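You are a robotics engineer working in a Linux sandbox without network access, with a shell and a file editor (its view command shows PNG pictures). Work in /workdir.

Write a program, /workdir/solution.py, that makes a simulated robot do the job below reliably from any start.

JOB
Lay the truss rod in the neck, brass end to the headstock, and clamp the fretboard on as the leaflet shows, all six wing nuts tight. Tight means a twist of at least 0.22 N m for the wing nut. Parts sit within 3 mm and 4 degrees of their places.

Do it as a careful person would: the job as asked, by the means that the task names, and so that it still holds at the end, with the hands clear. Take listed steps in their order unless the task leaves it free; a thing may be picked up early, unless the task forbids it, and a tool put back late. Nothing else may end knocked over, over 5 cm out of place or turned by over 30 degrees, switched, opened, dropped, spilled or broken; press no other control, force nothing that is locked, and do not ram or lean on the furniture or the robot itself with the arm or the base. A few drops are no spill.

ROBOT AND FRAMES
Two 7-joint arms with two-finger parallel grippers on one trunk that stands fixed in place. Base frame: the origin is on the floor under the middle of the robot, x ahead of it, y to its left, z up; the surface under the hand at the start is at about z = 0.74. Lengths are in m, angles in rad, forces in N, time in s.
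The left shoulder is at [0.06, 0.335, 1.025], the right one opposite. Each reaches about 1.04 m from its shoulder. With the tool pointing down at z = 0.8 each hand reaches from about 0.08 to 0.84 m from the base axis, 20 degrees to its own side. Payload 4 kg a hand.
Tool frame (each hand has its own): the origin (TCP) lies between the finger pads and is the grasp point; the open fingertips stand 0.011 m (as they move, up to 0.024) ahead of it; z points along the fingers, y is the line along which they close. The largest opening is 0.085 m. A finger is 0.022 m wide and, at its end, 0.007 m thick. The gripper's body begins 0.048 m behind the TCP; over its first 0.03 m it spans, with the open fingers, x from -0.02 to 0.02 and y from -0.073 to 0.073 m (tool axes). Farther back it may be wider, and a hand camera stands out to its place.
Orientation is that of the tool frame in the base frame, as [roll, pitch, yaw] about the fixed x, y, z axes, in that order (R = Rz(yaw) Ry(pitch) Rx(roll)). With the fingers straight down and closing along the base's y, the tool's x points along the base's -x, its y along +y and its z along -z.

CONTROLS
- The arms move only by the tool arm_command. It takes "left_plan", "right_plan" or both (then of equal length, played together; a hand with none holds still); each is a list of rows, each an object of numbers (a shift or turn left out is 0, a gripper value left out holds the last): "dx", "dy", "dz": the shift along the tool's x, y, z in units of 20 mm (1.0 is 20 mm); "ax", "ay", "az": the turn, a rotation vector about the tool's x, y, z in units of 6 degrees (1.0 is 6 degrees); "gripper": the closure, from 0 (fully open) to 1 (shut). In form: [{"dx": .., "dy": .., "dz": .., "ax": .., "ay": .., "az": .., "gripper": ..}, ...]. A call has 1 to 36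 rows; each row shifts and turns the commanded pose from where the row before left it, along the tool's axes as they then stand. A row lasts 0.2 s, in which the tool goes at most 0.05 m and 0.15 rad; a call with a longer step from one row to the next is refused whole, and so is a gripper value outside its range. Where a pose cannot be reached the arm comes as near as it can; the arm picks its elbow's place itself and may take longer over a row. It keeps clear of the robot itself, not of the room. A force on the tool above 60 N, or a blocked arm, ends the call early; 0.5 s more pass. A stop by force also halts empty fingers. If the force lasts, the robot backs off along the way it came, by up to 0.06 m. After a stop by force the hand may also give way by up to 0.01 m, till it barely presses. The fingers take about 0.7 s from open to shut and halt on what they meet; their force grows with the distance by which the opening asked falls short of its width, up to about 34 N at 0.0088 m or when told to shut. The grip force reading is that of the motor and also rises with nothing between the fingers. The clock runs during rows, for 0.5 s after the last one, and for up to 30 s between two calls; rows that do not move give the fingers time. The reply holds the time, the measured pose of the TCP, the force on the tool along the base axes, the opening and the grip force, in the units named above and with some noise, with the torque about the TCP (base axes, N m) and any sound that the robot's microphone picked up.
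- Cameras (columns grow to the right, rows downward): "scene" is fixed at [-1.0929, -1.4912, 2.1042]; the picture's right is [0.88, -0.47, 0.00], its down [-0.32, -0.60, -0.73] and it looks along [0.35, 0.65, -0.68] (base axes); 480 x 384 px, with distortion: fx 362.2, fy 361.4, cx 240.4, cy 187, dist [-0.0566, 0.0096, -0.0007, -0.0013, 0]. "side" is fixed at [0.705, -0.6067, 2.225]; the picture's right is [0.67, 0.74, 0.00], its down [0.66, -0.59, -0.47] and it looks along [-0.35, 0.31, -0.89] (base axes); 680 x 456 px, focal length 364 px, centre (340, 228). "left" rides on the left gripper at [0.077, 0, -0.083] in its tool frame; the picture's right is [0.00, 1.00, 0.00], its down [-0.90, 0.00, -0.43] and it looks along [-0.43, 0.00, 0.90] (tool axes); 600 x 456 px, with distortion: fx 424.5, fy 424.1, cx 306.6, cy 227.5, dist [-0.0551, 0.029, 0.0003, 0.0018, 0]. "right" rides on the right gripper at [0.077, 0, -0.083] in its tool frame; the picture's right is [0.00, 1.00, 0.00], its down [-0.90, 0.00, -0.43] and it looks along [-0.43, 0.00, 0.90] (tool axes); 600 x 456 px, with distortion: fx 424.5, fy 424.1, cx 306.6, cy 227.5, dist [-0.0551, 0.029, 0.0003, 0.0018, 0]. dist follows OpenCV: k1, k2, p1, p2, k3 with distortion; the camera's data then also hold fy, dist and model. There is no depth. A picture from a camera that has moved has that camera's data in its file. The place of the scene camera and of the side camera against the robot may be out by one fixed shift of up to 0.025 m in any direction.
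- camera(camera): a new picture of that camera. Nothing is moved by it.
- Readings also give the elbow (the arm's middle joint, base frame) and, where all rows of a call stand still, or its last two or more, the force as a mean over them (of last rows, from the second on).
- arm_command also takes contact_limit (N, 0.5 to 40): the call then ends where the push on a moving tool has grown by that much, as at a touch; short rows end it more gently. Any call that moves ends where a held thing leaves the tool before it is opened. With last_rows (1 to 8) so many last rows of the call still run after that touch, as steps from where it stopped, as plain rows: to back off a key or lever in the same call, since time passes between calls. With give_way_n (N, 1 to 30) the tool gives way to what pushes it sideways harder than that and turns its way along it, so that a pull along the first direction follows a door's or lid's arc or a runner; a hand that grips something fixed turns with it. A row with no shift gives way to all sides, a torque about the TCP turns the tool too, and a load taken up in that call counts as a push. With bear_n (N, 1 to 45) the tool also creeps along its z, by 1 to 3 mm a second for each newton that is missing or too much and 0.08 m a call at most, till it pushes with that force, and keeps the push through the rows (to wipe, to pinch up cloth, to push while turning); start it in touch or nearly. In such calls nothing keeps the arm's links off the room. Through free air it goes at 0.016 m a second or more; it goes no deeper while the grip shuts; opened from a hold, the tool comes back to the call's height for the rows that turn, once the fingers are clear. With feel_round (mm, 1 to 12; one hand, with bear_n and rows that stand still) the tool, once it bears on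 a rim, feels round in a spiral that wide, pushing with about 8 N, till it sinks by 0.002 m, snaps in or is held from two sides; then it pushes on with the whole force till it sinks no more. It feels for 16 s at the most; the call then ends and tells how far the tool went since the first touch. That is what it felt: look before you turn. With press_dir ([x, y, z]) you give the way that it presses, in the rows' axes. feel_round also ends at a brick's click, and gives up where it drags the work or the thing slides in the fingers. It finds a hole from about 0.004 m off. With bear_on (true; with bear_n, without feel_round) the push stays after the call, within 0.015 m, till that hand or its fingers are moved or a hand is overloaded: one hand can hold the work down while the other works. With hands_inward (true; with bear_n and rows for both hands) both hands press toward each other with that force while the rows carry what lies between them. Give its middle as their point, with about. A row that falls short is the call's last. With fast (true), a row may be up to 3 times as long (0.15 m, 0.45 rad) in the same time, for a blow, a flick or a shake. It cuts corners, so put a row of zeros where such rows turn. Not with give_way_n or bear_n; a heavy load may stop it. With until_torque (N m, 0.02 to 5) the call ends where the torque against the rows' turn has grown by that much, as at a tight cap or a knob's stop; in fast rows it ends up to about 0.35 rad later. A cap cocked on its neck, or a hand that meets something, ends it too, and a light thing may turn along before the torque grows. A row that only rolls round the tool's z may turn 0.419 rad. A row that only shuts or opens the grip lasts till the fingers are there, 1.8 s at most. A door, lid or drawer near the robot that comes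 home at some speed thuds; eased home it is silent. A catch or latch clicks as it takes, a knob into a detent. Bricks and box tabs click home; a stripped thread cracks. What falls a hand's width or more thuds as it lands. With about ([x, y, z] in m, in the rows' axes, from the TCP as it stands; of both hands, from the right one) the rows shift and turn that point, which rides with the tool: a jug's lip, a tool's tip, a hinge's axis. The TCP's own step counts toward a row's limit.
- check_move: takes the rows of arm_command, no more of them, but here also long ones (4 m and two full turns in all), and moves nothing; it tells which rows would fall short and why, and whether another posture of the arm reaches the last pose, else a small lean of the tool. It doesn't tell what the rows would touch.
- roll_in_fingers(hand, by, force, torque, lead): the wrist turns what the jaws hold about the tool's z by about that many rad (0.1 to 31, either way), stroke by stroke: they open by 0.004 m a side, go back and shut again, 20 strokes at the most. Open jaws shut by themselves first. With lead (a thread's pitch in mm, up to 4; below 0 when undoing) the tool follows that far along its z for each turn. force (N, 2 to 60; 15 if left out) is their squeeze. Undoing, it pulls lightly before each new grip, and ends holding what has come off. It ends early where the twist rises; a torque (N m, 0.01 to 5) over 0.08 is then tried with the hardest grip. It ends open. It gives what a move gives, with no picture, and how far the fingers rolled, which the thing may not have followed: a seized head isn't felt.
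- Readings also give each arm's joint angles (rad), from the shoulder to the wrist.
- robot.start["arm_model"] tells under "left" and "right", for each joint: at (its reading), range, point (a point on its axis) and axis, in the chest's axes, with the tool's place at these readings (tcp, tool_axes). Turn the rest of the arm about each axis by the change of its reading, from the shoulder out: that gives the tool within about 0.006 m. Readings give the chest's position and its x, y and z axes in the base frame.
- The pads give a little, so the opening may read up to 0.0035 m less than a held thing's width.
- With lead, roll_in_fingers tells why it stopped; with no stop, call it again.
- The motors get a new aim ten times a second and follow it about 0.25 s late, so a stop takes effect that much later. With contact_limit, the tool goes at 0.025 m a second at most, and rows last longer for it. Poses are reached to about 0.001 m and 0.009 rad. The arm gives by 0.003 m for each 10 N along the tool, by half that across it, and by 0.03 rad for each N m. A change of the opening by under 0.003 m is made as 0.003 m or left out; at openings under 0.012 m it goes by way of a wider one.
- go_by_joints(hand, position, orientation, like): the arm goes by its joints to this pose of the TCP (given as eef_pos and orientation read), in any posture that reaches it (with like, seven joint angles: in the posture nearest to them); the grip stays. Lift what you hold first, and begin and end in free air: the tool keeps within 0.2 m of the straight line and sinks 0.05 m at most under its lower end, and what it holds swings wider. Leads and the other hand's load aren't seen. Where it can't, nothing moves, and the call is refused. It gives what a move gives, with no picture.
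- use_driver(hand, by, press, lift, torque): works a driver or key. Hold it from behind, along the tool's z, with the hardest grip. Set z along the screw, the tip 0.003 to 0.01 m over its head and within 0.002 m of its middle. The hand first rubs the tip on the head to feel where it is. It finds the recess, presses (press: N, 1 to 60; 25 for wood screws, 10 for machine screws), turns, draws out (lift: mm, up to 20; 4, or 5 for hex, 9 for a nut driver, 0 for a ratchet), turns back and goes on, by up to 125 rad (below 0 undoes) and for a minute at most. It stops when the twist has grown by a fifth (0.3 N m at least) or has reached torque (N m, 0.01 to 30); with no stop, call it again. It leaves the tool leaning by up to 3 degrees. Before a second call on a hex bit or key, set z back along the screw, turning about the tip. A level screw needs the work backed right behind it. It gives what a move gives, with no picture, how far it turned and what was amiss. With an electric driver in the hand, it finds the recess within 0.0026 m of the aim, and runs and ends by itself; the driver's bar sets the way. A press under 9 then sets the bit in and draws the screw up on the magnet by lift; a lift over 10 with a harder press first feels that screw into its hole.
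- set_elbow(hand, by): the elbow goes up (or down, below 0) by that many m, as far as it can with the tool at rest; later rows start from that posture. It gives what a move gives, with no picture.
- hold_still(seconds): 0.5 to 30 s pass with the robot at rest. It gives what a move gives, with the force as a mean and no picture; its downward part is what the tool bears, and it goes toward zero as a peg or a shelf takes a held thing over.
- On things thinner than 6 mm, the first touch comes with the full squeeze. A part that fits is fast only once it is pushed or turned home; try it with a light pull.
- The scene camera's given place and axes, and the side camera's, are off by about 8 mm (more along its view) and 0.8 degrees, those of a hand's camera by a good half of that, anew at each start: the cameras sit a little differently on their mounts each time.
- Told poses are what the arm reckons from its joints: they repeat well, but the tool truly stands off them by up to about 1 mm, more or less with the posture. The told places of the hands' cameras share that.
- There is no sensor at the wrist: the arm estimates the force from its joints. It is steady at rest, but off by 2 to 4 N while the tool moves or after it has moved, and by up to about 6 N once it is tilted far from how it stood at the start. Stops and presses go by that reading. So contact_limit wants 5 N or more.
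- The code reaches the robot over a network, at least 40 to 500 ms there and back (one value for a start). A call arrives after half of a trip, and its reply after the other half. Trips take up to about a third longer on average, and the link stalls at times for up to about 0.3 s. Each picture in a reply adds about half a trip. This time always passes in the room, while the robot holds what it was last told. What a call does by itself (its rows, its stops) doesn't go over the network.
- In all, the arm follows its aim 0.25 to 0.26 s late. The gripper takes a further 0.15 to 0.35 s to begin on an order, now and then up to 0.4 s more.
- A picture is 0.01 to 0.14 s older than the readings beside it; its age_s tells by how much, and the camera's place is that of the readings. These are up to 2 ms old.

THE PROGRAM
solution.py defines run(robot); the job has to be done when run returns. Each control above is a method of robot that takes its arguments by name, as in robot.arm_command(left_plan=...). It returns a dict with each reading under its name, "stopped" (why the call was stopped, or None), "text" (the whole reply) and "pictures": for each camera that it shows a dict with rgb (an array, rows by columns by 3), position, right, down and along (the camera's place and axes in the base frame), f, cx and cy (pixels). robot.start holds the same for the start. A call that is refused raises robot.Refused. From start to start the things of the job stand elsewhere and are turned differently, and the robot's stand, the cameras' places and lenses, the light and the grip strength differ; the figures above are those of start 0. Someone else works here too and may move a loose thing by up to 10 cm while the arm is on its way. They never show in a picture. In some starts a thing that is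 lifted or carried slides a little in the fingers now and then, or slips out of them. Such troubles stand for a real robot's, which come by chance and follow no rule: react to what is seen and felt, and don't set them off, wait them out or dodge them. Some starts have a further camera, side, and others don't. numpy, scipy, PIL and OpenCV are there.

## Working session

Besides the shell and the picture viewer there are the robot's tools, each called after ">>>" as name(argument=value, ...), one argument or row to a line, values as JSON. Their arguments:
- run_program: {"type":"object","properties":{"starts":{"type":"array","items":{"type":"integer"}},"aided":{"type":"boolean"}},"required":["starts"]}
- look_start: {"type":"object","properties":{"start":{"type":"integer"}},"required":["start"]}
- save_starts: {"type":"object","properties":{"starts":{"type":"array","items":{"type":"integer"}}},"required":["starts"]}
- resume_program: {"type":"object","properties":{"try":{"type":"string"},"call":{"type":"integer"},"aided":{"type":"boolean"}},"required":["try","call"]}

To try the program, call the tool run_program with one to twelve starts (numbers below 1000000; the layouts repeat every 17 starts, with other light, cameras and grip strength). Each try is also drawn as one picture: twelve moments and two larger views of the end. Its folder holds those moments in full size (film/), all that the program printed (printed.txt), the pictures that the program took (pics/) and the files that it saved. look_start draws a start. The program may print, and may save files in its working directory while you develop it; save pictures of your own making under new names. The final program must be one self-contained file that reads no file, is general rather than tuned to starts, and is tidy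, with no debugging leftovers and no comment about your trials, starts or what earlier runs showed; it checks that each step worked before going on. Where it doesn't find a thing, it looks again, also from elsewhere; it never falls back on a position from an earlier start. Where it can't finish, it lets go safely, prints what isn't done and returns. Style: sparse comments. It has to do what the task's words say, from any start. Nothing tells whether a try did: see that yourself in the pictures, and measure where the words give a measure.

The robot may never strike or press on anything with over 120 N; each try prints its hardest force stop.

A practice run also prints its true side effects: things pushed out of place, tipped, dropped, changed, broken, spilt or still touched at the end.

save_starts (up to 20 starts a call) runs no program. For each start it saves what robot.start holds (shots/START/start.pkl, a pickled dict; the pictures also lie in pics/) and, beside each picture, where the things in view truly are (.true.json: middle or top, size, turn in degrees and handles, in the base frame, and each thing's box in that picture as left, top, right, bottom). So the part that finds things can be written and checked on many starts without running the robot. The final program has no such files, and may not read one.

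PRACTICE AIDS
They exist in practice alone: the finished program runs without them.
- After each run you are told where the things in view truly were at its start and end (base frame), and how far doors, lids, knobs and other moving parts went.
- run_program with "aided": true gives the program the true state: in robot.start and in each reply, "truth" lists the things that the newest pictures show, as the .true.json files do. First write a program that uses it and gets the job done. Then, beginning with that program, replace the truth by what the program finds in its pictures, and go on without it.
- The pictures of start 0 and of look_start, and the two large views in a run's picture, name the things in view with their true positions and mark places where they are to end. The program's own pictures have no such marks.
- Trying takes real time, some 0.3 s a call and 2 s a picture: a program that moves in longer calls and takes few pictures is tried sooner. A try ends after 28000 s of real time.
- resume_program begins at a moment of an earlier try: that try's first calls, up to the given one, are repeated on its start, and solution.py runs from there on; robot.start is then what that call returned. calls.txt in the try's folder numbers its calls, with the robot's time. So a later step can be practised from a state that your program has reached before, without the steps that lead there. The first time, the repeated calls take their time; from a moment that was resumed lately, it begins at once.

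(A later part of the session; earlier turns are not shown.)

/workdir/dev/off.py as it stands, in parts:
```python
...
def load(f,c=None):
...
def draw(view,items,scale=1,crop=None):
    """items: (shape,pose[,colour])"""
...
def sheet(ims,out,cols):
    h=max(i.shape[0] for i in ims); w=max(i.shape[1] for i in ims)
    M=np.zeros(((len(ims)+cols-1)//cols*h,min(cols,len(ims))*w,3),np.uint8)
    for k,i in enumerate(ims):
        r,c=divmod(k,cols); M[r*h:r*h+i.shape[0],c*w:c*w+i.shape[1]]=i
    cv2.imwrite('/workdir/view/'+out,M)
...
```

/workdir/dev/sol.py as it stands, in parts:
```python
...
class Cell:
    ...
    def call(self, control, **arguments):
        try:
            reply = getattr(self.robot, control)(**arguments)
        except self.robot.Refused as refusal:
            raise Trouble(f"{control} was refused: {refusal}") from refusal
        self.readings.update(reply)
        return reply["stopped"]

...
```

```bash
cd /workdir; for s in 1 2 3 6 7 8 10; do echo "=== $s"; sed -n '/dropping \(caul\|fret\|truss\)/,$p' runs/053_start$s/log.txt | grep -v unwound | cut -c1-170 | head -$([ $s = 6 -o $s = 3 -o $s = 7 -o $s = 10 ] && echo 32 || echo 10); ls runs/053_start$s/v*.pkl | sed 's/.*\/v0//;s/.pkl//' | tr '\n' ' ' | cut -c70-; echo; done
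```

```text
=== 1
> dropping caul at 12/27 [641. -59. 892.]
>  SOUND ['heard: thud']
Setback: the caul slipped out of the fingers.
   [221] stock boar(539,-255,745) caul(641,-59,892) bar(774,-173,745) bar(782,-377,746) bar(758,11,745) nut(762,-61,751) nut(589,-413,751) nut(922,-141,751) nut(515,-241,
   [227] locate caul False share 0.21 at [641. -59. 892.] moved 0.0
Setback: the caul is not where it was.
   [243] stock boar(539,-255,746) caul(641,-59,892) bar(783,-377,745) bar(775,-173,745) bar(758,11,745) nut(515,-237,751) nut(590,-412,751) nut(390,-269,751) nut(383,-385
   [249] locate caul False share 0.30 at [641. -59. 892.] moved 0.0
Setback: the caul is not where it was.
   [277] stock boar(539,-255,745) caul(641,-59,892) bar(774,-173,745) bar(782,-378,746) bar(757,11,745) nut(770,-73,751) nut(759,-56,751) nut(589,-413,751) nut(922,-140,7
61 067 070 073 085 091 094 097 103 111 115 118 121 127 130 140 144 147 153 156 159 163 170 176 179 182 185 198 201 204 207 212 215 218 221 224 227 232 235 240 243 246 249 254 257 260 263 268 271 274 277 280 283 288 291 296 299 302 305 310 313 316 319 324 327 330 333 336 339 344 347 352 355 358 361 366 369 372 375 380 383 386 389 392 395 

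=== 2
> dropping fretboard at 17/27 [589. 109. 892.]
Setback: the fretboard slipped out of the fingers.
   [199] stock boar(555,-320,746) fret(589,109,892) caul(674,-210,751) bar(899,-297,745) bar(816,-347,746) bar(748,-31,746) nut(501,-463,751) nut(752,-462,751) nut(741,-1
   [207] locate fretboard False share 0.17 at [589. 109. 892.] moved 0.0
Setback: the fretboard is not where it was.
   [221] stock boar(556,-320,746) fret(589,109,892) caul(674,-211,752) bar(748,-32,746) bar(817,-347,746) bar(900,-297,746) nut(741,-195,751) nut(415,-381,751) nut(751,-4
   [229] locate fretboard False share 0.13 at [589. 109. 892.] moved 0.0
Setback: the fretboard is not where it was.
   [255] stock boar(555,-320,746) fret(589,109,892) caul(674,-210,751) bar(900,-297,745) bar(816,-347,745) bar(748,-31,747) nut(501,-463,751) nut(752,-462,751) nut(741,-1
   [263] locate fretboard False share 0.14 at [589. 109. 892.] moved 0.0
61 067 070 073 093 099 102 105 108 114 117 127 131 134 137 143 146 158 162 165 176 179 182 185 190 193 196 199 204 207 210 213 218 221 226 229 232 235 238 241 246 249 252 255 260 263 266 269 274 277 282 285 288 291 294 297 302 305 308 311 316 319 322 325 330 333 338 341 344 347 350 353 358 361 364 367 372 375 

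=== 3
> dropping truss rod at 11/29 [707. 278. 884.]
>  SOUND ['heard: thud']
Setback: the truss rod slipped out of the fingers.
   [95] stock boar(524,-308,746) rod(728,276,744) fret(680,329,759) caul(668,-153,751) bar(818,-298,745) bar(728,-183,745) bar(757,29,746) pin(571,-329,765) pin(563,-274,
  [106] take clamp bar [755.96  28.63 751.78] yaw 89.7 tilt 0.0 left: width 25 open 37 lean 11 twist 1.2 stretch 714 cost 2.1 -> goal tilt 0 lean 10 twist -0.3
     got width 25.2
> dropping clamp bar at 16/22 [412.   2. 883.]
>  SOUND ['heard: thud']
Setback: the clamp bar slipped out of the fingers.
   [131] stock boar(524,-308,746) rod(730,276,744) fret(681,330,760) caul(668,-153,751) bar(819,-298,746) bar(728,-183,746) bar(450,64,746) pin(572,-329,765) pin(564,-274
> push truss rod False from [729. 275. 744.] to [729. 275. 744.]
Setback: the truss rod can't be taken where it lies.
   [165] stock boar(524,-308,746) rod(728,276,744) fret(680,329,759) caul(668,-153,751) bar(818,-298,745) bar(728,-183,745) bar(451,72,770) pin(571,-329,765) pin(563,-274
  [173] take fretboard [679.98 334.14 762.77] yaw 92.3 tilt 0.0 left: width 50 open 60 lean 0 twist 1.5 stretch 625 cost 1.7 -> goal tilt 0 lean 0 twist 1.1
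     got width 50.4
   [181] left rows 18 {} -> [390.64 178.03 801.01] lean 1 miss [13.71  3.78  7.66 -0.32 -1.35  2.13] joints [ 0.58  0.53  0.2   2.14 -0.2   0.47  1.3 ] F [17.  11.   8.3]
Setback: the left hand was stopped on its way: the arm fell short.
   [183] left rows 10 {'contact_limit': 15} -> [384.14 176.02 813.41] lean 1 miss [-6.5  -2.01 -7.6   0.5   0.36 -0.51] joints [ 0.61  0.49  0.21  2.14 -0.18  0.52  1.27]
   [185] stopped: stopped in row 6 (left hand): the held thing left the tool; the commanded pose is now the measured one
Setback: the fretboard slipped out of the fingers.
   [201] stock boar(523,-311,745) rod(730,276,744) fret(411,212,743) caul(668,-153,751) bar(819,-298,746) bar(728,-183,746) bar(259,-8,745) pin(571,-331,765) pin(562,-276
> push truss rod False from [729. 276. 744.] to [729. 276. 744.]
Setback: the truss rod can't be taken where it lies.
   [232] stock boar(523,-311,746) rod(728,276,744) fret(410,212,742) caul(668,-153,751) bar(818,-298,745) bar(728,-183,745) bar(259,-8,746) pin(571,-331,765) pin(562,-276
> push truss rod False from [728. 276. 744.] to [728. 276. 744.]
Setback: the truss rod can't be taken where it lies.
   [251] stock boar(524,-311,746) rod(730,276,744) fret(411,212,742) caul(668,-153,751) bar(819,-298,746) bar(729,-182,746) bar(260,-8,745) pin(572,-331,765) pin(562,-276
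> push truss rod False from [729. 275. 744.] to [729. 275. 744.]
Setback: the truss rod can't be taken where it lies.
END t=390 calls 258 NOT DONE 8
61 072 075 078 081 086 089 092 095 100 103 106 109 120 123 128 131 136 139 142 145 148 151 156 159 162 165 170 173 176 190 193 198 201 206 209 212 215 218 223 226 229 232 237 240 243 248 251 256 

=== 6
> dropping truss rod at 8/28 [752. 301. 883.]
>  SOUND ['heard: thud']
Setback: the truss rod slipped out of the fingers.
   [95] stock boar(553,-265,745) rod(752,301,744) fret(684,372,760) caul(670,-137,751) bar(839,-245,745) bar(738,-172,746) bar(754,13,745) pin(598,-291,765) pin(596,-235,
  [100] take truss rod [752.49 300.68 748.6 ] yaw 87.5 tilt 0.0 left: width 6 open 18 lean 0 twist 1.6 stretch 695 cost 1.4 -> goal tilt 0 lean 0 twist 1.2
     got width 6.0
   [115] in hand, 3 views: share 0.82 slid 1.6 [-0.9  0.   0.4  0.  -0.2  0.2]
   [135] seated truss rod True share 0.77 off 0.4 [ 0.1 -0.3 -0.1 -0.  -0.   0. ]
## step 1 put call 136 t=206
  [144] take pin [ 595.39 -235.27  780.34] yaw 92.3 tilt 0.0 right: width 5 open 17 lean 0 twist 0.1 stretch 550 cost 0.6 -> goal tilt 0 lean 0 twist 0.1
     got width 4.7
   [153] in hand, 1 views: share 0.65 slid 0.7 [-0.2 -0.  -0.2 -0.  -1.  -0. ]
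   [156] lowered True: off [-0.3 -0.1 -0.6] F [ 0.1 -1.7  2.1]
   [161] seated pin True share 1.00 off 0.2 [-0.1  0.1  0.1  0.   0.   0. ]
## step 2 put call 162 t=244
  [168] take pin [ 597.86 -291.49  780.44] yaw 92.3 tilt 0.0 right: width 5 open 17 lean 24 twist -0.1 stretch 411 cost 1.5 -> goal tilt 0 lean 24 twist -0.1
     got width 4.7
   [177] in hand, 1 views: share 0.40 slid 1.8 [-0.4  0.  -0.4 -0.  -2.5 -0. ]
   [180] in hand, 2 views: share 0.60 slid 1.3 [ 0.8 -0.1 -1.3 -0.4  0.  -0.1]
   [183] lowered True: off [ 0.2 -0.2  1.2] F [-2.  -2.2  2.5]
   [190] seated pin True share 0.96 off 0.4 [-0.  -0.  -0.4  0.   0.   0. ]
## step 3 put call 191 t=292
  [194] take fretboard [683.79 377.26 762.66] yaw 93.1 tilt 0.0 left: width 50 open 60 lean 10 twist 1.5 stretch 632 cost 1.1 -> goal tilt 0 lean 10 twist 1.0
     got width 50.0
   [209] in hand, 3 views: share 0.80 slid 1.3 [ 0.4 -0.1  0.   0.1  0.1  0.2]
   [215] in hand, 1 views: share 1.00 slid 9.3 [ 2.9  0.1  0.4 -0.   1.9 -0.1]
   [215] lowered False: off [ 0.6  2.4 11.9] F [ 1.   2.1 -0.5]
   [223] in hand, 3 views: share 0.65 slid 15.8 [ 0.4  0.4  3.6 -0.1  3.1  0. ]
   [227] felt round: moved [-0.9  0.7 -1. ]
   [228] in hand, 1 views: share 1.00 slid 11.3 [ 2.5 -0.2 -1.9 -0.   2.3 -0.2]
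   [228] lowered False: off [ 0.1 -1.6  9.7] F [0.7 2.  9. ]
   [236] in hand, 3 views: share 0.84 slid 10.8 [ 3.2 -0.1 -2.1 -0.   2.2 -0.2]
61 072 075 078 081 086 089 092 095 100 103 109 112 115 135 141 144 147 153 161 165 168 171 177 180 190 194 197 203 206 209 215 217 220 223 228 230 233 236 248 255 261 264 277 280 285 288 291 296 299 302 305 310 313 316 319 322 327 330 335 338 341 346 349 352 355 360 363 366 369 372 377 380 385 388 391 396 399 402 405 410 413 416 419 422 427 430 435 438 441 

=== 7
> dropping truss rod at 25/27 [557.  15. 829.]
Setback: the truss rod slipped out of the fingers.
   [95] stock boar(556,-370,746) rod(557,15,829) fret(681,285,760) caul(686,-235,751) bar(839,-243,745) bar(503,-522,746) bar(754,-117,745) pin(600,-398,766) pin(600,-342
   [103] locate truss rod True share 0.54 at [560.  26. 820.] moved 15.1
  [103] take truss rod [560.3   26.01 824.35] yaw 89.7 tilt 2.9 left: width 6 open 18 lean 0 twist 1.0 stretch 601 cost 1.2 -> goal tilt 0 lean 3 twist 1.0
Setback: the jaws closed to 0 mm on the truss rod.
   [126] stock boar(556,-369,746) rod(557,14,785) fret(681,285,760) caul(686,-235,751) bar(503,-522,746) bar(754,-117,746) bar(839,-243,746) pin(600,-397,765) pin(600,-34
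> push truss rod False from [558.  19. 785.] to [558.  19. 785.]
Setback: the truss rod can't be taken where it lies.
   [157] stock boar(556,-370,746) rod(558,19,785) fret(681,285,759) caul(686,-235,751) bar(839,-243,745) bar(503,-522,745) bar(754,-117,746) pin(600,-398,765) pin(600,-34
> push truss rod False from [558.  19. 785.] to [558.  19. 785.]
Setback: the truss rod can't be taken where it lies.
   [176] stock boar(556,-369,745) rod(557,16,784) fret(682,285,760) caul(686,-235,751) bar(503,-522,745) bar(754,-117,746) bar(839,-243,746) pin(600,-397,765) pin(600,-34
> push truss rod False from [557.  16. 784.] to [557.  16. 784.]
Setback: the truss rod can't be taken where it lies.
   [207] stock boar(556,-370,746) rod(557,16,784) fret(681,285,760) caul(686,-235,751) bar(838,-243,745) bar(503,-522,746) bar(753,-117,745) pin(600,-398,766) pin(600,-34
> push truss rod False from [558.  16. 784.] to [558.  16. 784.]
Setback: the truss rod can't be taken where it lies.
   [226] stock boar(556,-369,745) rod(557,16,786) fret(681,285,760) caul(686,-234,751) bar(503,-522,745) bar(754,-117,746) bar(839,-243,746) pin(600,-397,765) pin(600,-34
  [231] take truss rod [557.66  16.32 790.26] yaw 89.7 tilt 2.2 left: width 6 open 18 lean 0 twist 1.1 stretch 561 cost 4.8 -> goal tilt 0 lean 2 twist 1.1
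Setback: the truss rod has moved.
   [262] stock boar(556,-370,746) rod(558,16,786) fret(681,285,759) caul(686,-235,751) bar(839,-243,745) bar(503,-522,745) bar(754,-117,746) pin(600,-398,765) pin(600,-34
  [267] take truss rod [557.72  16.32 790.26] yaw 89.7 tilt 2.2 left: width 6 open 18 lean 0 twist 1.1 stretch 561 cost 4.8 -> goal tilt 0 lean 2 twist 1.1
Setback: the truss rod has moved.
END t=560 calls 274 NOT DONE 8
61 072 075 078 081 086 089 092 095 100 103 106 115 118 123 126 131 134 137 140 143 148 151 154 157 162 165 168 173 176 181 184 187 190 193 198 201 204 207 212 215 218 223 226 231 234 239 242 245 248 253 256 259 262 267 270 

=== 8
> dropping caul at 14/29 [627.  33. 886.]
Setback: the caul slipped out of the fingers.
   [244] stock boar(548,-156,746) caul(627,33,886) bar(899,-239,745) bar(877,-163,746) bar(752,148,745) nut(808,-72,751) nut(749,-221,751) nut(359,125,751) nut(470,-249,7
   [252] locate caul False share 0.19 at [627.  33. 886.] moved 0.0
Setback: the caul is not where it was.
   [266] stock boar(548,-157,746) caul(627,33,886) bar(753,148,746) bar(877,-162,746) bar(898,-239,746) nut(600,-301,751) nut(469,-249,751) nut(749,-222,751) nut(808,-73,
   [274] locate caul False share 0.21 at [627.  33. 886.] moved 0.0
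Setback: the caul is not where it was.
   [300] stock boar(548,-156,746) caul(627,33,886) bar(899,-239,745) bar(878,-162,745) bar(752,148,745) nut(808,-72,751) nut(750,-221,751) nut(360,125,751) nut(470,-249,7
   [308] locate caul False share 0.21 at [627.  33. 886.] moved 0.0
61 067 070 073 093 099 102 105 111 121 127 130 135 141 145 156 160 163 169 172 175 186 193 199 202 205 208 221 224 227 230 235 238 241 244 249 252 255 258 263 266 271 274 277 280 283 286 291 294 297 300 305 308 311 314 319 322 327 330 333 336 339 342 347 350 353 356 361 364 367 370 375 378 383 386 389 392 395 398 403 406 409 412 417 420 

=== 10
> dropping fretboard at 10/28 [659. 208. 891.]
Setback: the fretboard slipped out of the fingers.
   [180] stock boar(538,-366,746) fret(659,208,891) caul(668,-256,751) bar(919,-334,745) bar(547,-503,745) bar(753,-82,746) nut(409,-48,751) nut(737,-237,751) nut(734,-32
   [188] locate fretboard False share 0.16 at [659. 208. 891.] moved 0.0
Setback: the fretboard is not where it was.
   [202] stock boar(539,-365,746) fret(652,207,759) caul(668,-256,751) bar(918,-334,746) bar(547,-503,745) bar(754,-82,746) nut(734,-327,751) nut(737,-236,751) nut(797,-2
   [210] locate fretboard True share 0.31 at [652. 207. 758.] moved 1.6
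  [215] take caul [ 667.75 -255.91  762.6 ] yaw 89.0 tilt 0.0 right: width 50 open 60 lean 0 twist 1.5 stretch 612 cost 1.1 -> goal tilt 0 lean 0 twist 0.1
     got width 50.1
   [236] locate fretboard True share 0.35 at [653. 207. 757.] moved 1.7
> push fretboard False from [653. 207. 757.] to [653. 207. 757.]
Setback: the fretboard can't be taken where it lies.
   [262] stock boar(538,-366,746) fret(653,207,757) caul(336,26,751) bar(919,-334,745) bar(547,-504,746) bar(753,-82,746) nut(408,-49,751) nut(737,-237,751) nut(735,-329,
   [270] locate fretboard True share 0.27 at [653. 207. 757.] moved 0.5
> push fretboard False from [653. 207. 757.] to [653. 207. 757.]
Setback: the fretboard can't be taken where it lies.
   [284] stock boar(538,-366,746) fret(652,207,759) caul(337,26,752) bar(918,-334,746) bar(547,-503,745) bar(754,-82,746) nut(734,-328,751) nut(737,-237,751) nut(797,-288
   [292] locate fretboard True share 0.36 at [653. 207. 757.] moved 1.6
> push fretboard False from [653. 207. 757.] to [653. 207. 757.]
Setback: the fretboard can't be taken where it lies.
   [318] stock boar(538,-366,745) fret(653,207,757) caul(336,26,751) bar(919,-334,745) bar(547,-504,745) bar(753,-82,746) nut(409,-48,751) nut(737,-236,751) nut(735,-329,
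   [326] locate fretboard True share 0.25 at [652. 207. 757.] moved 1.3
> push fretboard False from [652. 207. 757.] to [652. 207. 757.]
Setback: the fretboard can't be taken where it lies.
   [340] stock boar(539,-365,746) fret(653,207,759) caul(337,26,752) bar(918,-334,746) bar(547,-503,745) bar(754,-82,746) nut(734,-328,751) nut(737,-237,751) nut(797,-288
   [348] locate fretboard True share 0.27 at [653. 207. 758.] moved 1.5
> push fretboard False from [653. 207. 758.] to [653. 207. 758.]
Setback: the fretboard can't be taken where it lies.
   [374] stock boar(538,-366,746) fret(653,207,758) caul(336,26,751) bar(919,-334,745) bar(547,-503,746) bar(753,-82,746) nut(409,-48,751) nut(737,-236,751) nut(734,-329,
   [382] locate fretboard True share 0.26 at [653. 207. 757.] moved 0.8
> push fretboard False from [653. 207. 757.] to [653. 207. 757.]
Setback: the fretboard can't be taken where it lies.
61 067 070 073 087 093 096 099 105 113 117 120 123 129 139 143 146 157 160 163 166 171 174 177 180 185 188 191 194 199 202 207 210 215 218 233 236 239 242 245 248 253 256 259 262 267 270 273 276 281 284 289 292 295 298 301 304 309 312 315 318 323 326 329 332 337 340 345 348 351 354 357 360 365 368 371 374 379 382 
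```

```bash
cd /workdir; cat > dev/vm.py <<'E'
# usage: vm.py out.png cols scale run:call[+]...
import os; os.chdir('/workdir')
from off import *
P={p.name:p for p in sol.__dict__.values() if isinstance(p,Part)}
ims=[]
for it in sys.argv[4:]:
    mark=it.endswith('+'); run,n=it.rstrip('+').split(':')
    c,vs,d=load(f'runs/{run}/v{int(n):04d}.pkl')
    im=draw(vs[0],[(P[k].edges,p) for k,p,f in d['things'] if not f] if mark else [],float(sys.argv[3])).copy(); cv2.putText(im,it[4:],(4,16),0,.55,(0,255,255),2); ims.append(im)
sheet(ims,sys.argv[1],int(sys.argv[2]))
E
python3 dev/vm.py a.png 3 0.85 053_start1:224 053_start1:227 053_start2:204 053_start2:207 053_start8:249 053_start8:252 053_start3:136 053_start6:288 053_start7:131 053_start7:234 053_start10:207 053_start10:210
```

```text
(no output)
```

View /workdir/view/a.png

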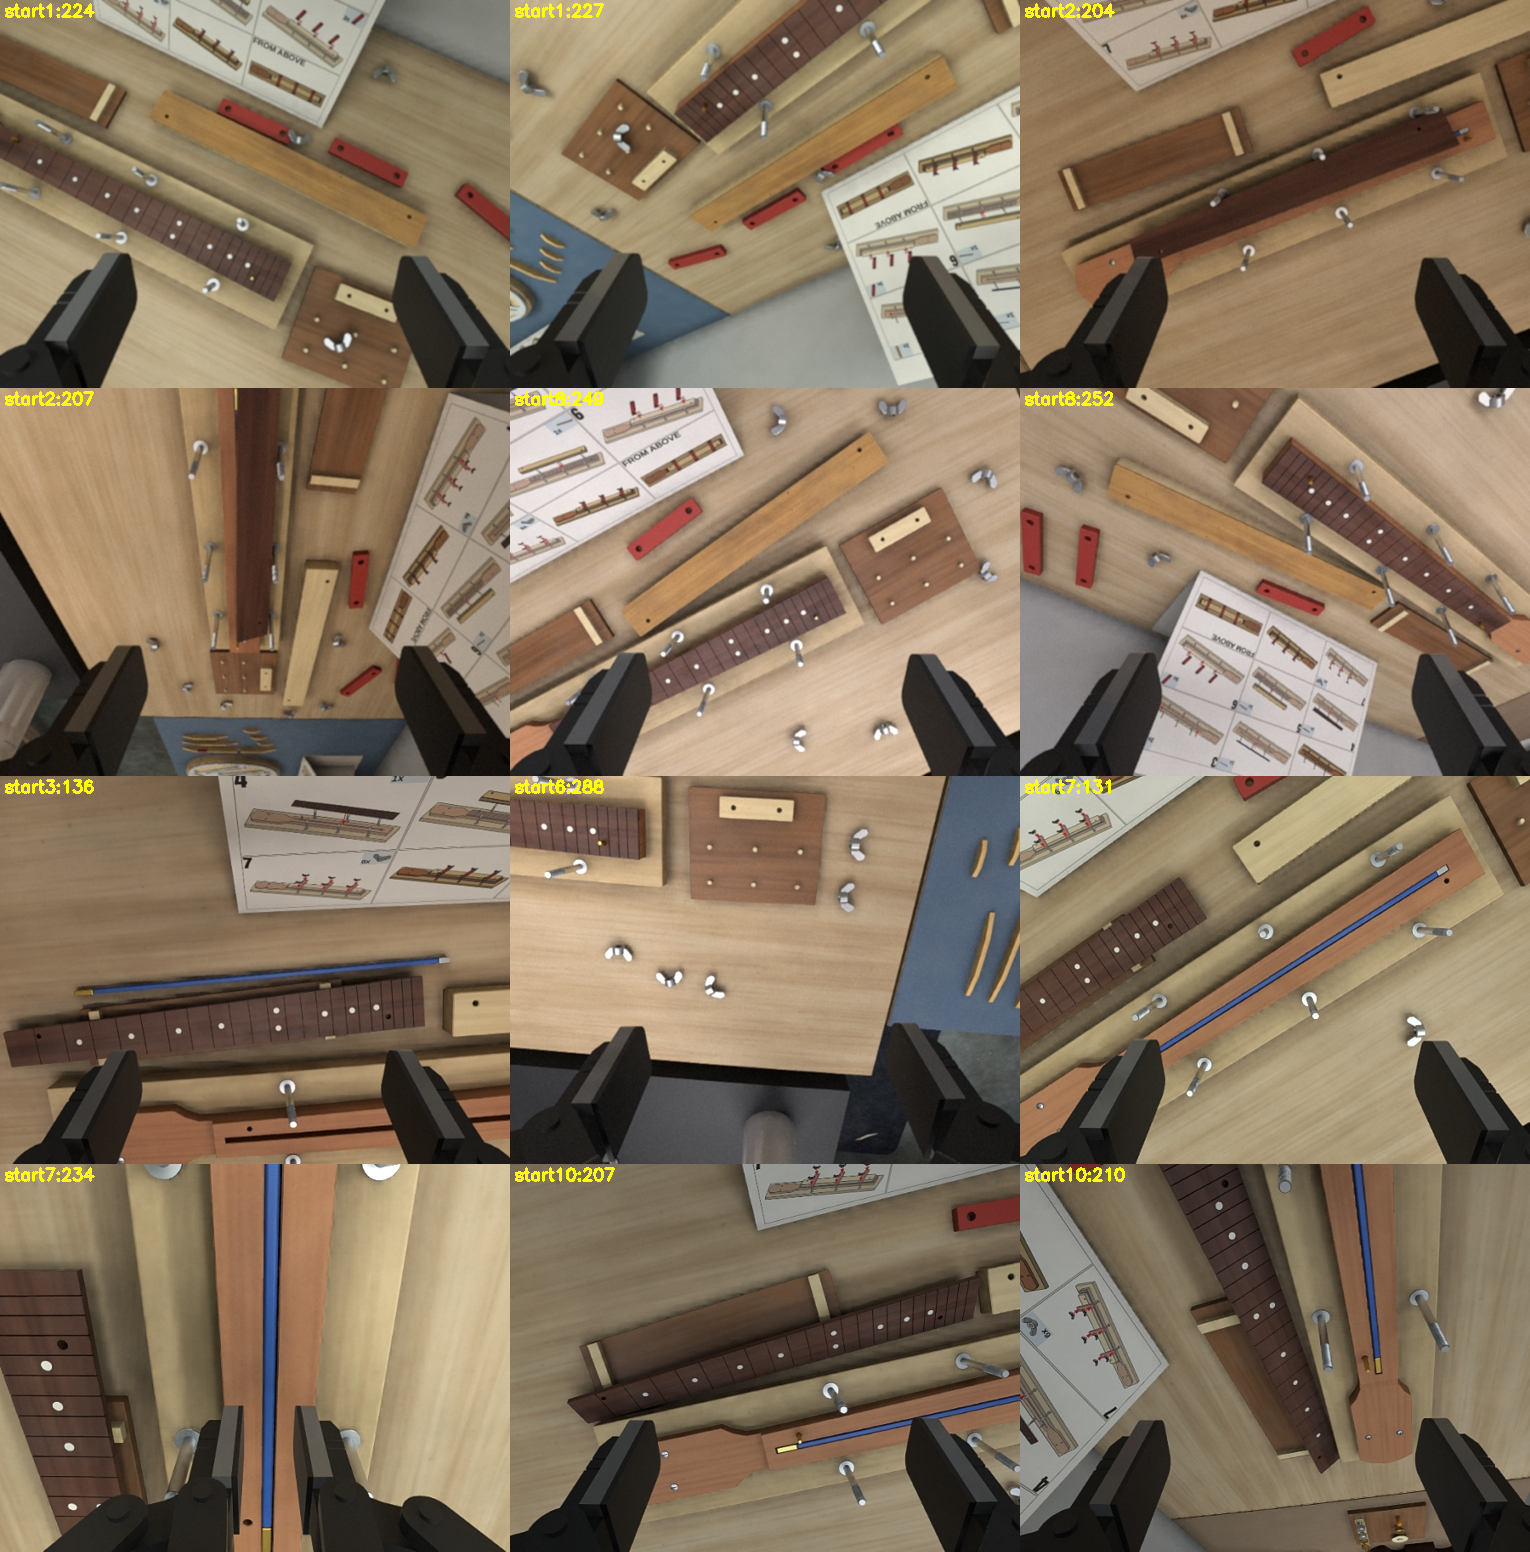

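```bash
cd /workdir; for s in 0 3 4 11; do grep -B3 "left the tool" runs/053_start$s/log.txt | cut -c1-150; echo; done; grep -B3 -A12 "left the tool" runs/042_start29/log.txt | head -18 | cut -c1-150; cat runs/0[345]*/log.txt | grep -E "take (truss|fret|caul)" | awk '{print $3}' | sort | uniq -c
```

```text
## step 4 put call 218 t=383
  [229] take caul [ 688.9  -136.97  762.58] yaw 87.9 tilt 0.0 right: width 50 open 60 lean 0 twist 1.3 stretch 654 cost 1.2 -> goal tilt 0 lean 0 twis
     got width 49.9
   [237] stopped: stopped in row 6 (right hand): the held thing left the tool; the commanded pose is now the measured one

   [181] left rows 18 {} -> [390.64 178.03 801.01] lean 1 miss [13.71  3.78  7.66 -0.32 -1.35  2.13] joints [ 0.58  0.53  0.2   2.14 -0.2   0.47  1.3 
Setback: the left hand was stopped on its way: the arm fell short.
   [183] left rows 10 {'contact_limit': 15} -> [384.14 176.02 813.41] lean 1 miss [-6.5  -2.01 -7.6   0.5   0.36 -0.51] joints [ 0.61  0.49  0.21  2.1
   [185] stopped: stopped in row 6 (left hand): the held thing left the tool; the commanded pose is now the measured one

## step 7 put call 379 t=739
  [384] take clamp bar [ 888.29 -343.81  750.94] yaw 152.7 tilt 0.0 right: width 25 open 37 lean 30 twist -0.6 stretch 687 cost 1.9 -> goal tilt 0 lea
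     got width 24.9
   [392] stopped: stopped in row 6 (right hand): the held thing left the tool; the commanded pose is now the measured one

   [120] seated pin True share 0.98 off 0.8 [ 0.2 -0.3 -0.7  0.   0.  -0. ]
## step 2 put call 121 t=215
  [127] take pin [ 584.22 -301.88  780.28] yaw 95.3 tilt 0.0 right: width 5 open 17 lean 24 twist -0.3 stretch 401 cost 1.5 -> goal tilt 0 lean 24 twi
   [133] stopped: stopped in row 5 (right hand): the held thing left the tool; the commanded pose is now the measured one
--
   [259] stock boar(538,-276,746) fret(691,342,759) caul(680,-138,751) bar(747,-161,746) bar(750,25,745) bar(746,-342,745) nut(906,-159,750) nut(657,-
  [264] take fretboard [690.21 346.74 762.66] yaw 93.3 tilt 0.0 left: width 50 open 60 lean 10 twist 1.4 stretch 641 cost 1.1 -> goal tilt 0 lean 10 t
     got width 49.9
   [272] stopped: stopped in row 5 (left hand): the held thing left the tool; the commanded pose is now the measured one
--
   [413] seated clamp bar True share 1.00 off 1.0 [ 0.7  0.2 -0.5  0.   0.1  0.1]
## step 6 put call 414 t=750
  [417] take clamp bar [ 746.57 -161.61  750.74] yaw 81.5 tilt 0.0 right: width 25 open 37 lean 0 twist 1.2 stretch 710 cost 1.1 -> goal tilt 0 lean 0
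   [423] stopped: stopped in row 5 (right hand): the held thing left the tool; the commanded pose is now the measured one

## step 0 lay_rod call 55 t=85
  [58] take truss rod [766.47 198.35 749.14] yaw 90.5 tilt 0.0 left: width 6 open 18 lean 0 twist 1.4 stretch 721 cost 1.3 -> goal lean 0 twist 0.9
     got width 5.9
   [66] stopped: stopped in row 13 (left hand): the held thing left the tool; the commanded pose is now the measured one
>  SOUND ['heard: thud']
Setback: the truss rod slipped out of the fingers.
   [94] stock boar(551,-402,745) rod(708,144,744) fret(702,199,760) caul(680,-351,751) bar(896,-380,745) bar(749,-464,745) bar(742,-134,745) pin(596,-
   [96] locate truss rod False share 1.00 at [708. 144. 744.] moved 0.0
Setback: the truss rod is not where it was.
   [110] stock boar(552,-401,746) rod(714,163,766) fret(702,199,760) caul(681,-350,751) bar(897,-380,746) bar(750,-464,746) bar(742,-134,746) pin(597,
  [115] take truss rod [712.75 161.93 770.45] yaw 91.1 tilt 0.0 left: width 6 open 18 lean 0 twist 1.3 stretch 679 cost 1.2 -> goal lean 0 twist 0.9
     got width 5.9
   [130] in hand, 3 views: share 0.99 slid 3.0 [-0.8  0.2 -2.  -0.1  0.   0.1]
   [142] seated truss rod True share 0.77 off 0.4 [ 0.2  0.2  0.1  0.1 -0.   0. ]
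## step 1 put call 143 t=233
  [149] take pin [ 594.12 -372.27  780.8 ] yaw 91.7 tilt 0.0 right: width 5 open 17 lean 0 twist 0.1 stretch 541 cost 0.5 -> goal lean 0 twist 0.1
--
## step 9 run_down call 373 t=676
     73 caul
     83 fretboard
     91 truss
```

```bash
cd /workdir && wc -l src/* && ls runs | tail -20 && cat dev/build.py
```

```text
  176 src/a_geometry.py
  267 src/b_views.py
  159 src/c_parts.py
  294 src/d_find.py
  224 src/e_arm.py
  244 src/f_cell.py
  348 src/g_handle.py
  237 src/h_job.py
 1949 total
050_start50
050_start51
050_start52
050_start53
050_start54
050_start55
051_start45
052_start45
053_start0
053_start1
053_start10
053_start11
053_start2
053_start3
053_start4
053_start5
053_start6
053_start7
053_start8
053_start9
import glob,sys,base64,pickle
s=''.join(open(f).read() for f in sorted(glob.glob('/workdir/src/*.py')))
open('/workdir/dev/sol.py','w').write(s)
if len(sys.argv)>1:
    if sys.argv[1]!='final':
        s+='\n\nSTATE=None\n'
        for a in sys.argv[1:]:
            if a.endswith('.pkl'):
                b=open(a,'rb').read(); s+='STATE=%r\n'%base64.b64encode(b); print('resume at call',pickle.loads(b)['calls'])
            elif '=' in a: s+=a+'\n'
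            else: s+=open('/workdir/dev/'+a).read()
    open('/workdir/solution.py','w').write(s)
```

```bash
cd /workdir && cat src/h_job.py
```

```text
# ---------------------------------------------------------------- the job

# A nut counts as tight at this twist (N m; the reading is rough), or where its wings pry the jaws this far open.
TIGHT, PRIED = 0.7, 17.6


class Job(Handler):
    def __init__(self, robot):
        super().__init__(robot)
        self.tried, self.offered = [], None

    def on_neck(self, x, y, z, pitch=0.0, yaw=0.0):
        return self.jig @ frame((x, y, z), rot(Z * yaw) @ rot(Y * pitch))

    def choose(self, part, place):
        """The loose part that lies nearest to a place, of those that have been tried least often."""
        def rank(thing):
            return sum(kind is part and norm(thing.middle - spot) < 20 for kind, spot in self.tried), norm(thing.middle - place)

        thing = min(self.loose(part), key=rank, default=None)
        if thing is None:
            raise Trouble(f"no loose {part.name} is to be seen")
        self.tried.append((part, thing.middle))
        return thing

    def fetch(self, part, goals, height, drop=1.5):
        """Take a part and hold it at that height over the goal that suits best. The fingers stop short by drop."""
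        goals = [shifted(self.jig @ goal, Z * drop) for goal in goals]
        thing = self.choose(part, goals[0][:3, 3])
        plan = self.prepare(thing, lambda: self.plan(thing, goals))
        self.take(thing, plan)
        goal = shifted(plan.goal, -Z * drop)
        self.travel(plan.arm, shifted(goal, Z * height) @ inv(plan.arm.in_hand))
        self.offered = thing, goal
        return plan.arm, goal

    def put(self, part, goals, entry, drop=1.5):
        """Put a part onto its pins or into its hole, which it meets at the height entry over its goal."""
        arm, goal = self.fetch(part, goals, entry + 10, drop)
        for again in range(3):
            self.measure(arm, again)
            if self.lower(arm, goal, entry):
                return self.leave(arm, goal)
            arm.move(shifted(goal, Z * (entry + 10)) @ inv(arm.in_hand), step=5)
        raise Trouble(f"the {part.name} does not go down")

    def leave(self, arm, goal):
        thing = arm.load
        self.let_go(arm)
        if not self.seated(thing, goal, 0.6):
            raise Trouble(f"the {thing.part.name} does not lie in its place")

    def seated(self, thing, goal, slant):
        """Look from the side whether a thing lies in its place."""
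        part, point, thing.pose = thing.part, goal[:3, 3], goal
        views = self.inspect(self.nearest(point), point, 380 if part.long else 200, (slant,), [thing], self.jig[:3, 0] * part.long)
        hidden = [box.placed(self.jig) for box in STUD_BOXES] + [box.placed(shifted(self.jig, -Z * 3.5)) for box in JIG_BOXES]
        pose, share = refine(views, part.edges, goal, (1, 0.5, 3, 0.002, 0.01, 0.003), hidden)
        off = carry(pose, part.cloud) - carry(goal, part.cloud)
        thing.fitted = share > 0.4 and norm(off[:, :2]).max() < 3 and -5 < off[:, 2].min() and off[:, 2].max() < 3
        return thing.fitted

    def lay_rod(self):
        arm, goal = self.fetch(ROD, [frame(X * np.mean(CHANNEL[:2]))], 24, 9)
        self.measure(arm)

        def tool(x, z, pitch):
            return self.on_neck(CHANNEL[0] + x, 0, z, -pitch * DEG) @ frame((212.5, 0, 9)) @ inv(arm.in_hand)

        arm.move(tool(5, 3, 1.5), step=5)
        arm.square_up(tool(5, 3, 1.5))
        along, across = self.jig[:3, :2].T
        arm.slide([across * y - Z * z for y, z in ((0, 2), (0, 4), (1, 5), (0, 5), (-1, 5), (-1, 6), (0, 6), (0, 7))])
        arm.slide([-along * x for x in (2, 4, 5, 6)])
        arm.play([shifted(tool(-0.5, -4, pitch), across * y)
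                  for pitch, y in zip(np.linspace(1.4, 0.2, 12), itertools.cycle((0, 0.8, 0, -0.8)))], contact_limit=10)
        arm.feel(-Z * 2.5)
        self.leave(arm, goal)

    def start_nut(self, stud):
        """Stand a nut up, put it on a stud and turn it till it has taken the thread."""
        top = carry(self.jig, stud)
        arm, nut = self.nearest(top), self.choose(NUT, top)
        goals = [self.on_neck(*stud, yaw=yaw * DEG) for yaw in range(0, 360, 30)]
        self.take(nut, self.prepare(nut, lambda: tilt_of(nut.pose) < 0.1 and self.plan(nut, goals, [BY_HUB], [arm], DEG)))
        axes = hand_axes(arm.bearing(top) + 2.55)
        tool = frame(top - axes @ arm.in_hand[:3, 3], axes)
        self.travel(arm, shifted(tool, Z * 15))
        if self.measure(arm) > 2.5:
            raise Trouble("a wing nut has slid in the fingers")
        self.clear_for(arm)
        arm.move(frame(top + Z * 3 - axes @ arm.in_hand[:3, 3], axes), step=5)
        arm.feel(-Z * 9, 8)
        if nut.pose[2, 3] - top[2] > -2:
            arm.feel_round(2)
        first = heading(arm.tool)
        arm.play(arm.turning(5.1, 0.3, nut.pose[:3, 3]), bear_n=6)
        height, turned = nut.pose[2, 3], (first - heading(arm.tool)) % (2 * np.pi)
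        arm.slide([Z * z for z in (1, 2, 3, 4, 4)])
        if nut.pose[2, 3] > height + 2:
            raise Trouble("a wing nut does not take the thread")
        arm.slide([-Z * 2.5] * 2)
        arm.load, nut.fitted = None, True
        nut.pose = flat(*top[:2], top[2] - LEAD_IN - PITCH * turned / (2 * np.pi), heading(nut.pose))
        return nut

    def nut_on(self, stud):
        return next((nut for nut in self.fitted(NUT) if norm(nut.middle - carry(self.jig, stud)) < 25), None)

    def review(self, nut):
        """Look whether a nut is still on its stud, and how it stands there."""
        views = self.inspect(self.nearest(nut.middle), nut.middle, 180, (0, 0.6), [nut])
        starts = [flat(*nut.pose[:2, 3], self.jig[2, 3] + BAR_TOP + z, yaw * DEG) for z in (1, 4, 7) for yaw in range(0, 180, 12)]
        pose, share = best(refine(views, NUT_EDGES, start, (1, 1, 2, 0, 0, 0.1)) for start in starts)
        if share > 0.5:
            nut.pose = pose
        elif views:
            self.things.remove(nut)

    def stroke(self, nut, pace):
        """Take a nut on its stud by the hub and turn it by up to half a turn. Returns whether it is tight."""
        arm, seat = self.nearest(nut.middle), self.jig[2, 3] + BAR_TOP
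        bearing = arm.bearing(nut.middle)
        ahead = 1.0 + wrap(heading(nut.pose) - bearing - 1.0, np.pi)
        tool = frame(carry(nut.pose, Z * (2.5 + fingertip(BY_HUB.width))), hand_axes(bearing + ahead))
        if norm(arm.aim[:3, 3] - tool[:3, 3]) > 6:
            self.clear_for(arm)
            self.travel(arm, shifted(tool, Z * 25), opening=50)
            arm.move(tool, step=8)
        poses = [arm.aim, *arm.turning(-arm.side * (arm.twist(arm.aim) - arm.twist(tool))), tool]
        arm.play([*poses, tool], [50] * len(poses) + [0])
        if not 12 < arm.opening < 30:
            self.release(nut)
            self.review(nut)
            raise Trouble("the jaws do not get hold of a wing nut on its stud")
        idle = max(arm.torque, 0)

        def turned():
            return wrap(heading(tool) - heading(arm.tool) - 2) + 2

        def tight():
            return arm.torque > idle + TIGHT or arm.opening > PRIED

        if not tight() and arm.play(arm.turning(min(np.pi, ahead + 2.4), pace), until_torque=0.5):
            for _ in range(12):
                if tight() or turned() > ahead + 2.5:
                    break
                arm.play(arm.turning(0.045))
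        height = max(nut.pose[2, 3] - PITCH * turned() / (2 * np.pi), seat)
        nut.pose = flat(*nut.pose[:2, 3], height, heading(arm.tool) + 0.47 * tight())
        return tight()

    def release(self, nut):
        arm = self.nearest(nut.middle)
        arm.jaws(50)
        arm.move(shifted(arm.aim, Z * 25))

    def run_down(self, stud):
        """Screw a nut down till it is just clear of its bar, so that the bar stays level."""
        nut = self.nut_on(stud) or self.start_nut(stud)
        for _ in range(14):
            if nut.pose[2, 3] < self.jig[2, 3] + BAR_TOP + PITCH or self.stroke(nut, 0.39):
                break
        self.release(nut)

    def tighten(self, stud):
        if not self.nut_on(stud):
            self.run_down(stud)
        nut = self.nut_on(stud)
        tight = any(self.stroke(nut, 0.09) for _ in range(12))
        self.release(nut)
        if not tight:
            raise Trouble("a wing nut does not get tight")

    def steps(self):
        step = functools.partial

        def places(point, yaws):
            return [flat(*point, yaw * DEG) for yaw in yaws]

        yield "finding the jig and the parts", self.set_up
        yield "laying the truss rod", self.lay_rod
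        for hole in PIN_HOLES:
            goals = [goal @ end for goal in places(hole + Z * PIN_TOP, range(0, 360, 15)) for end in (np.eye(4), PIN_FLIP)]
            yield "setting the locating pins", step(self.put, PIN, goals, 30 - PIN_TOP)
        yield "laying the fretboard", step(self.put, FRETBOARD, places(Z * 6, [0]), PIN_TOP, 8)
        yield "laying the caul", step(self.put, CAUL, places(Z * 30, [0, 180]), PIN_TOP - 6)
        for x in STUDS[::2, 0]:
            yield "laying the clamp bars", step(self.put, BAR, places((x, 0, BAR_TOP), [90, -90]), STUD_TOP - 30)
        for stud in STUDS:
            yield "screwing on the wing nuts", step(self.run_down, stud)
        for stud in STUDS[[3, 2, 1, 0, 5, 4, 3, 2, 1, 0]]:
            yield "tightening the wing nuts", step(self.tighten, stud)

    def recover(self):
        """Empty the hands and look again. Returns whether the part that was let go last lies in its place after all."""
        offered, self.offered = not (self.left.load or self.right.load) and self.offered, None
        for arm in self.arms:
            self.unload(arm)
        if offered and self.seated(*offered, 0.3):
            return True
        if self.bench:
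            self.take_stock(self.survey())
        return False

    def attempt(self, step, tries=8):
        """Returns whether the step got done."""
        self.offered = None
        for again in range(tries):
            try:
                if not (again and self.recover()):
                    step()
                return True
            except (Trouble, ValueError) as trouble:
                print(f"Setback: {trouble}.")
        return False

    def withdraw(self):
        for arm in self.arms:
            with contextlib.suppress(Trouble):
                self.unload(arm)
            with contextlib.suppress(Trouble):
                if arm.load:
                    arm.feel(Z * (self.level - arm.tool[2, 3]), 8, 4)
                    self.let_go(arm)
                self.park(arm)


def run(robot):
    job = Job(robot)
    steps = list(job.steps())
    while steps and job.attempt(steps[0][1]):
        steps.pop(0)
    job.withdraw()
    print(f"Not done: {', '.join(dict.fromkeys(name for name, _ in steps))}." if steps else "Done.")
```

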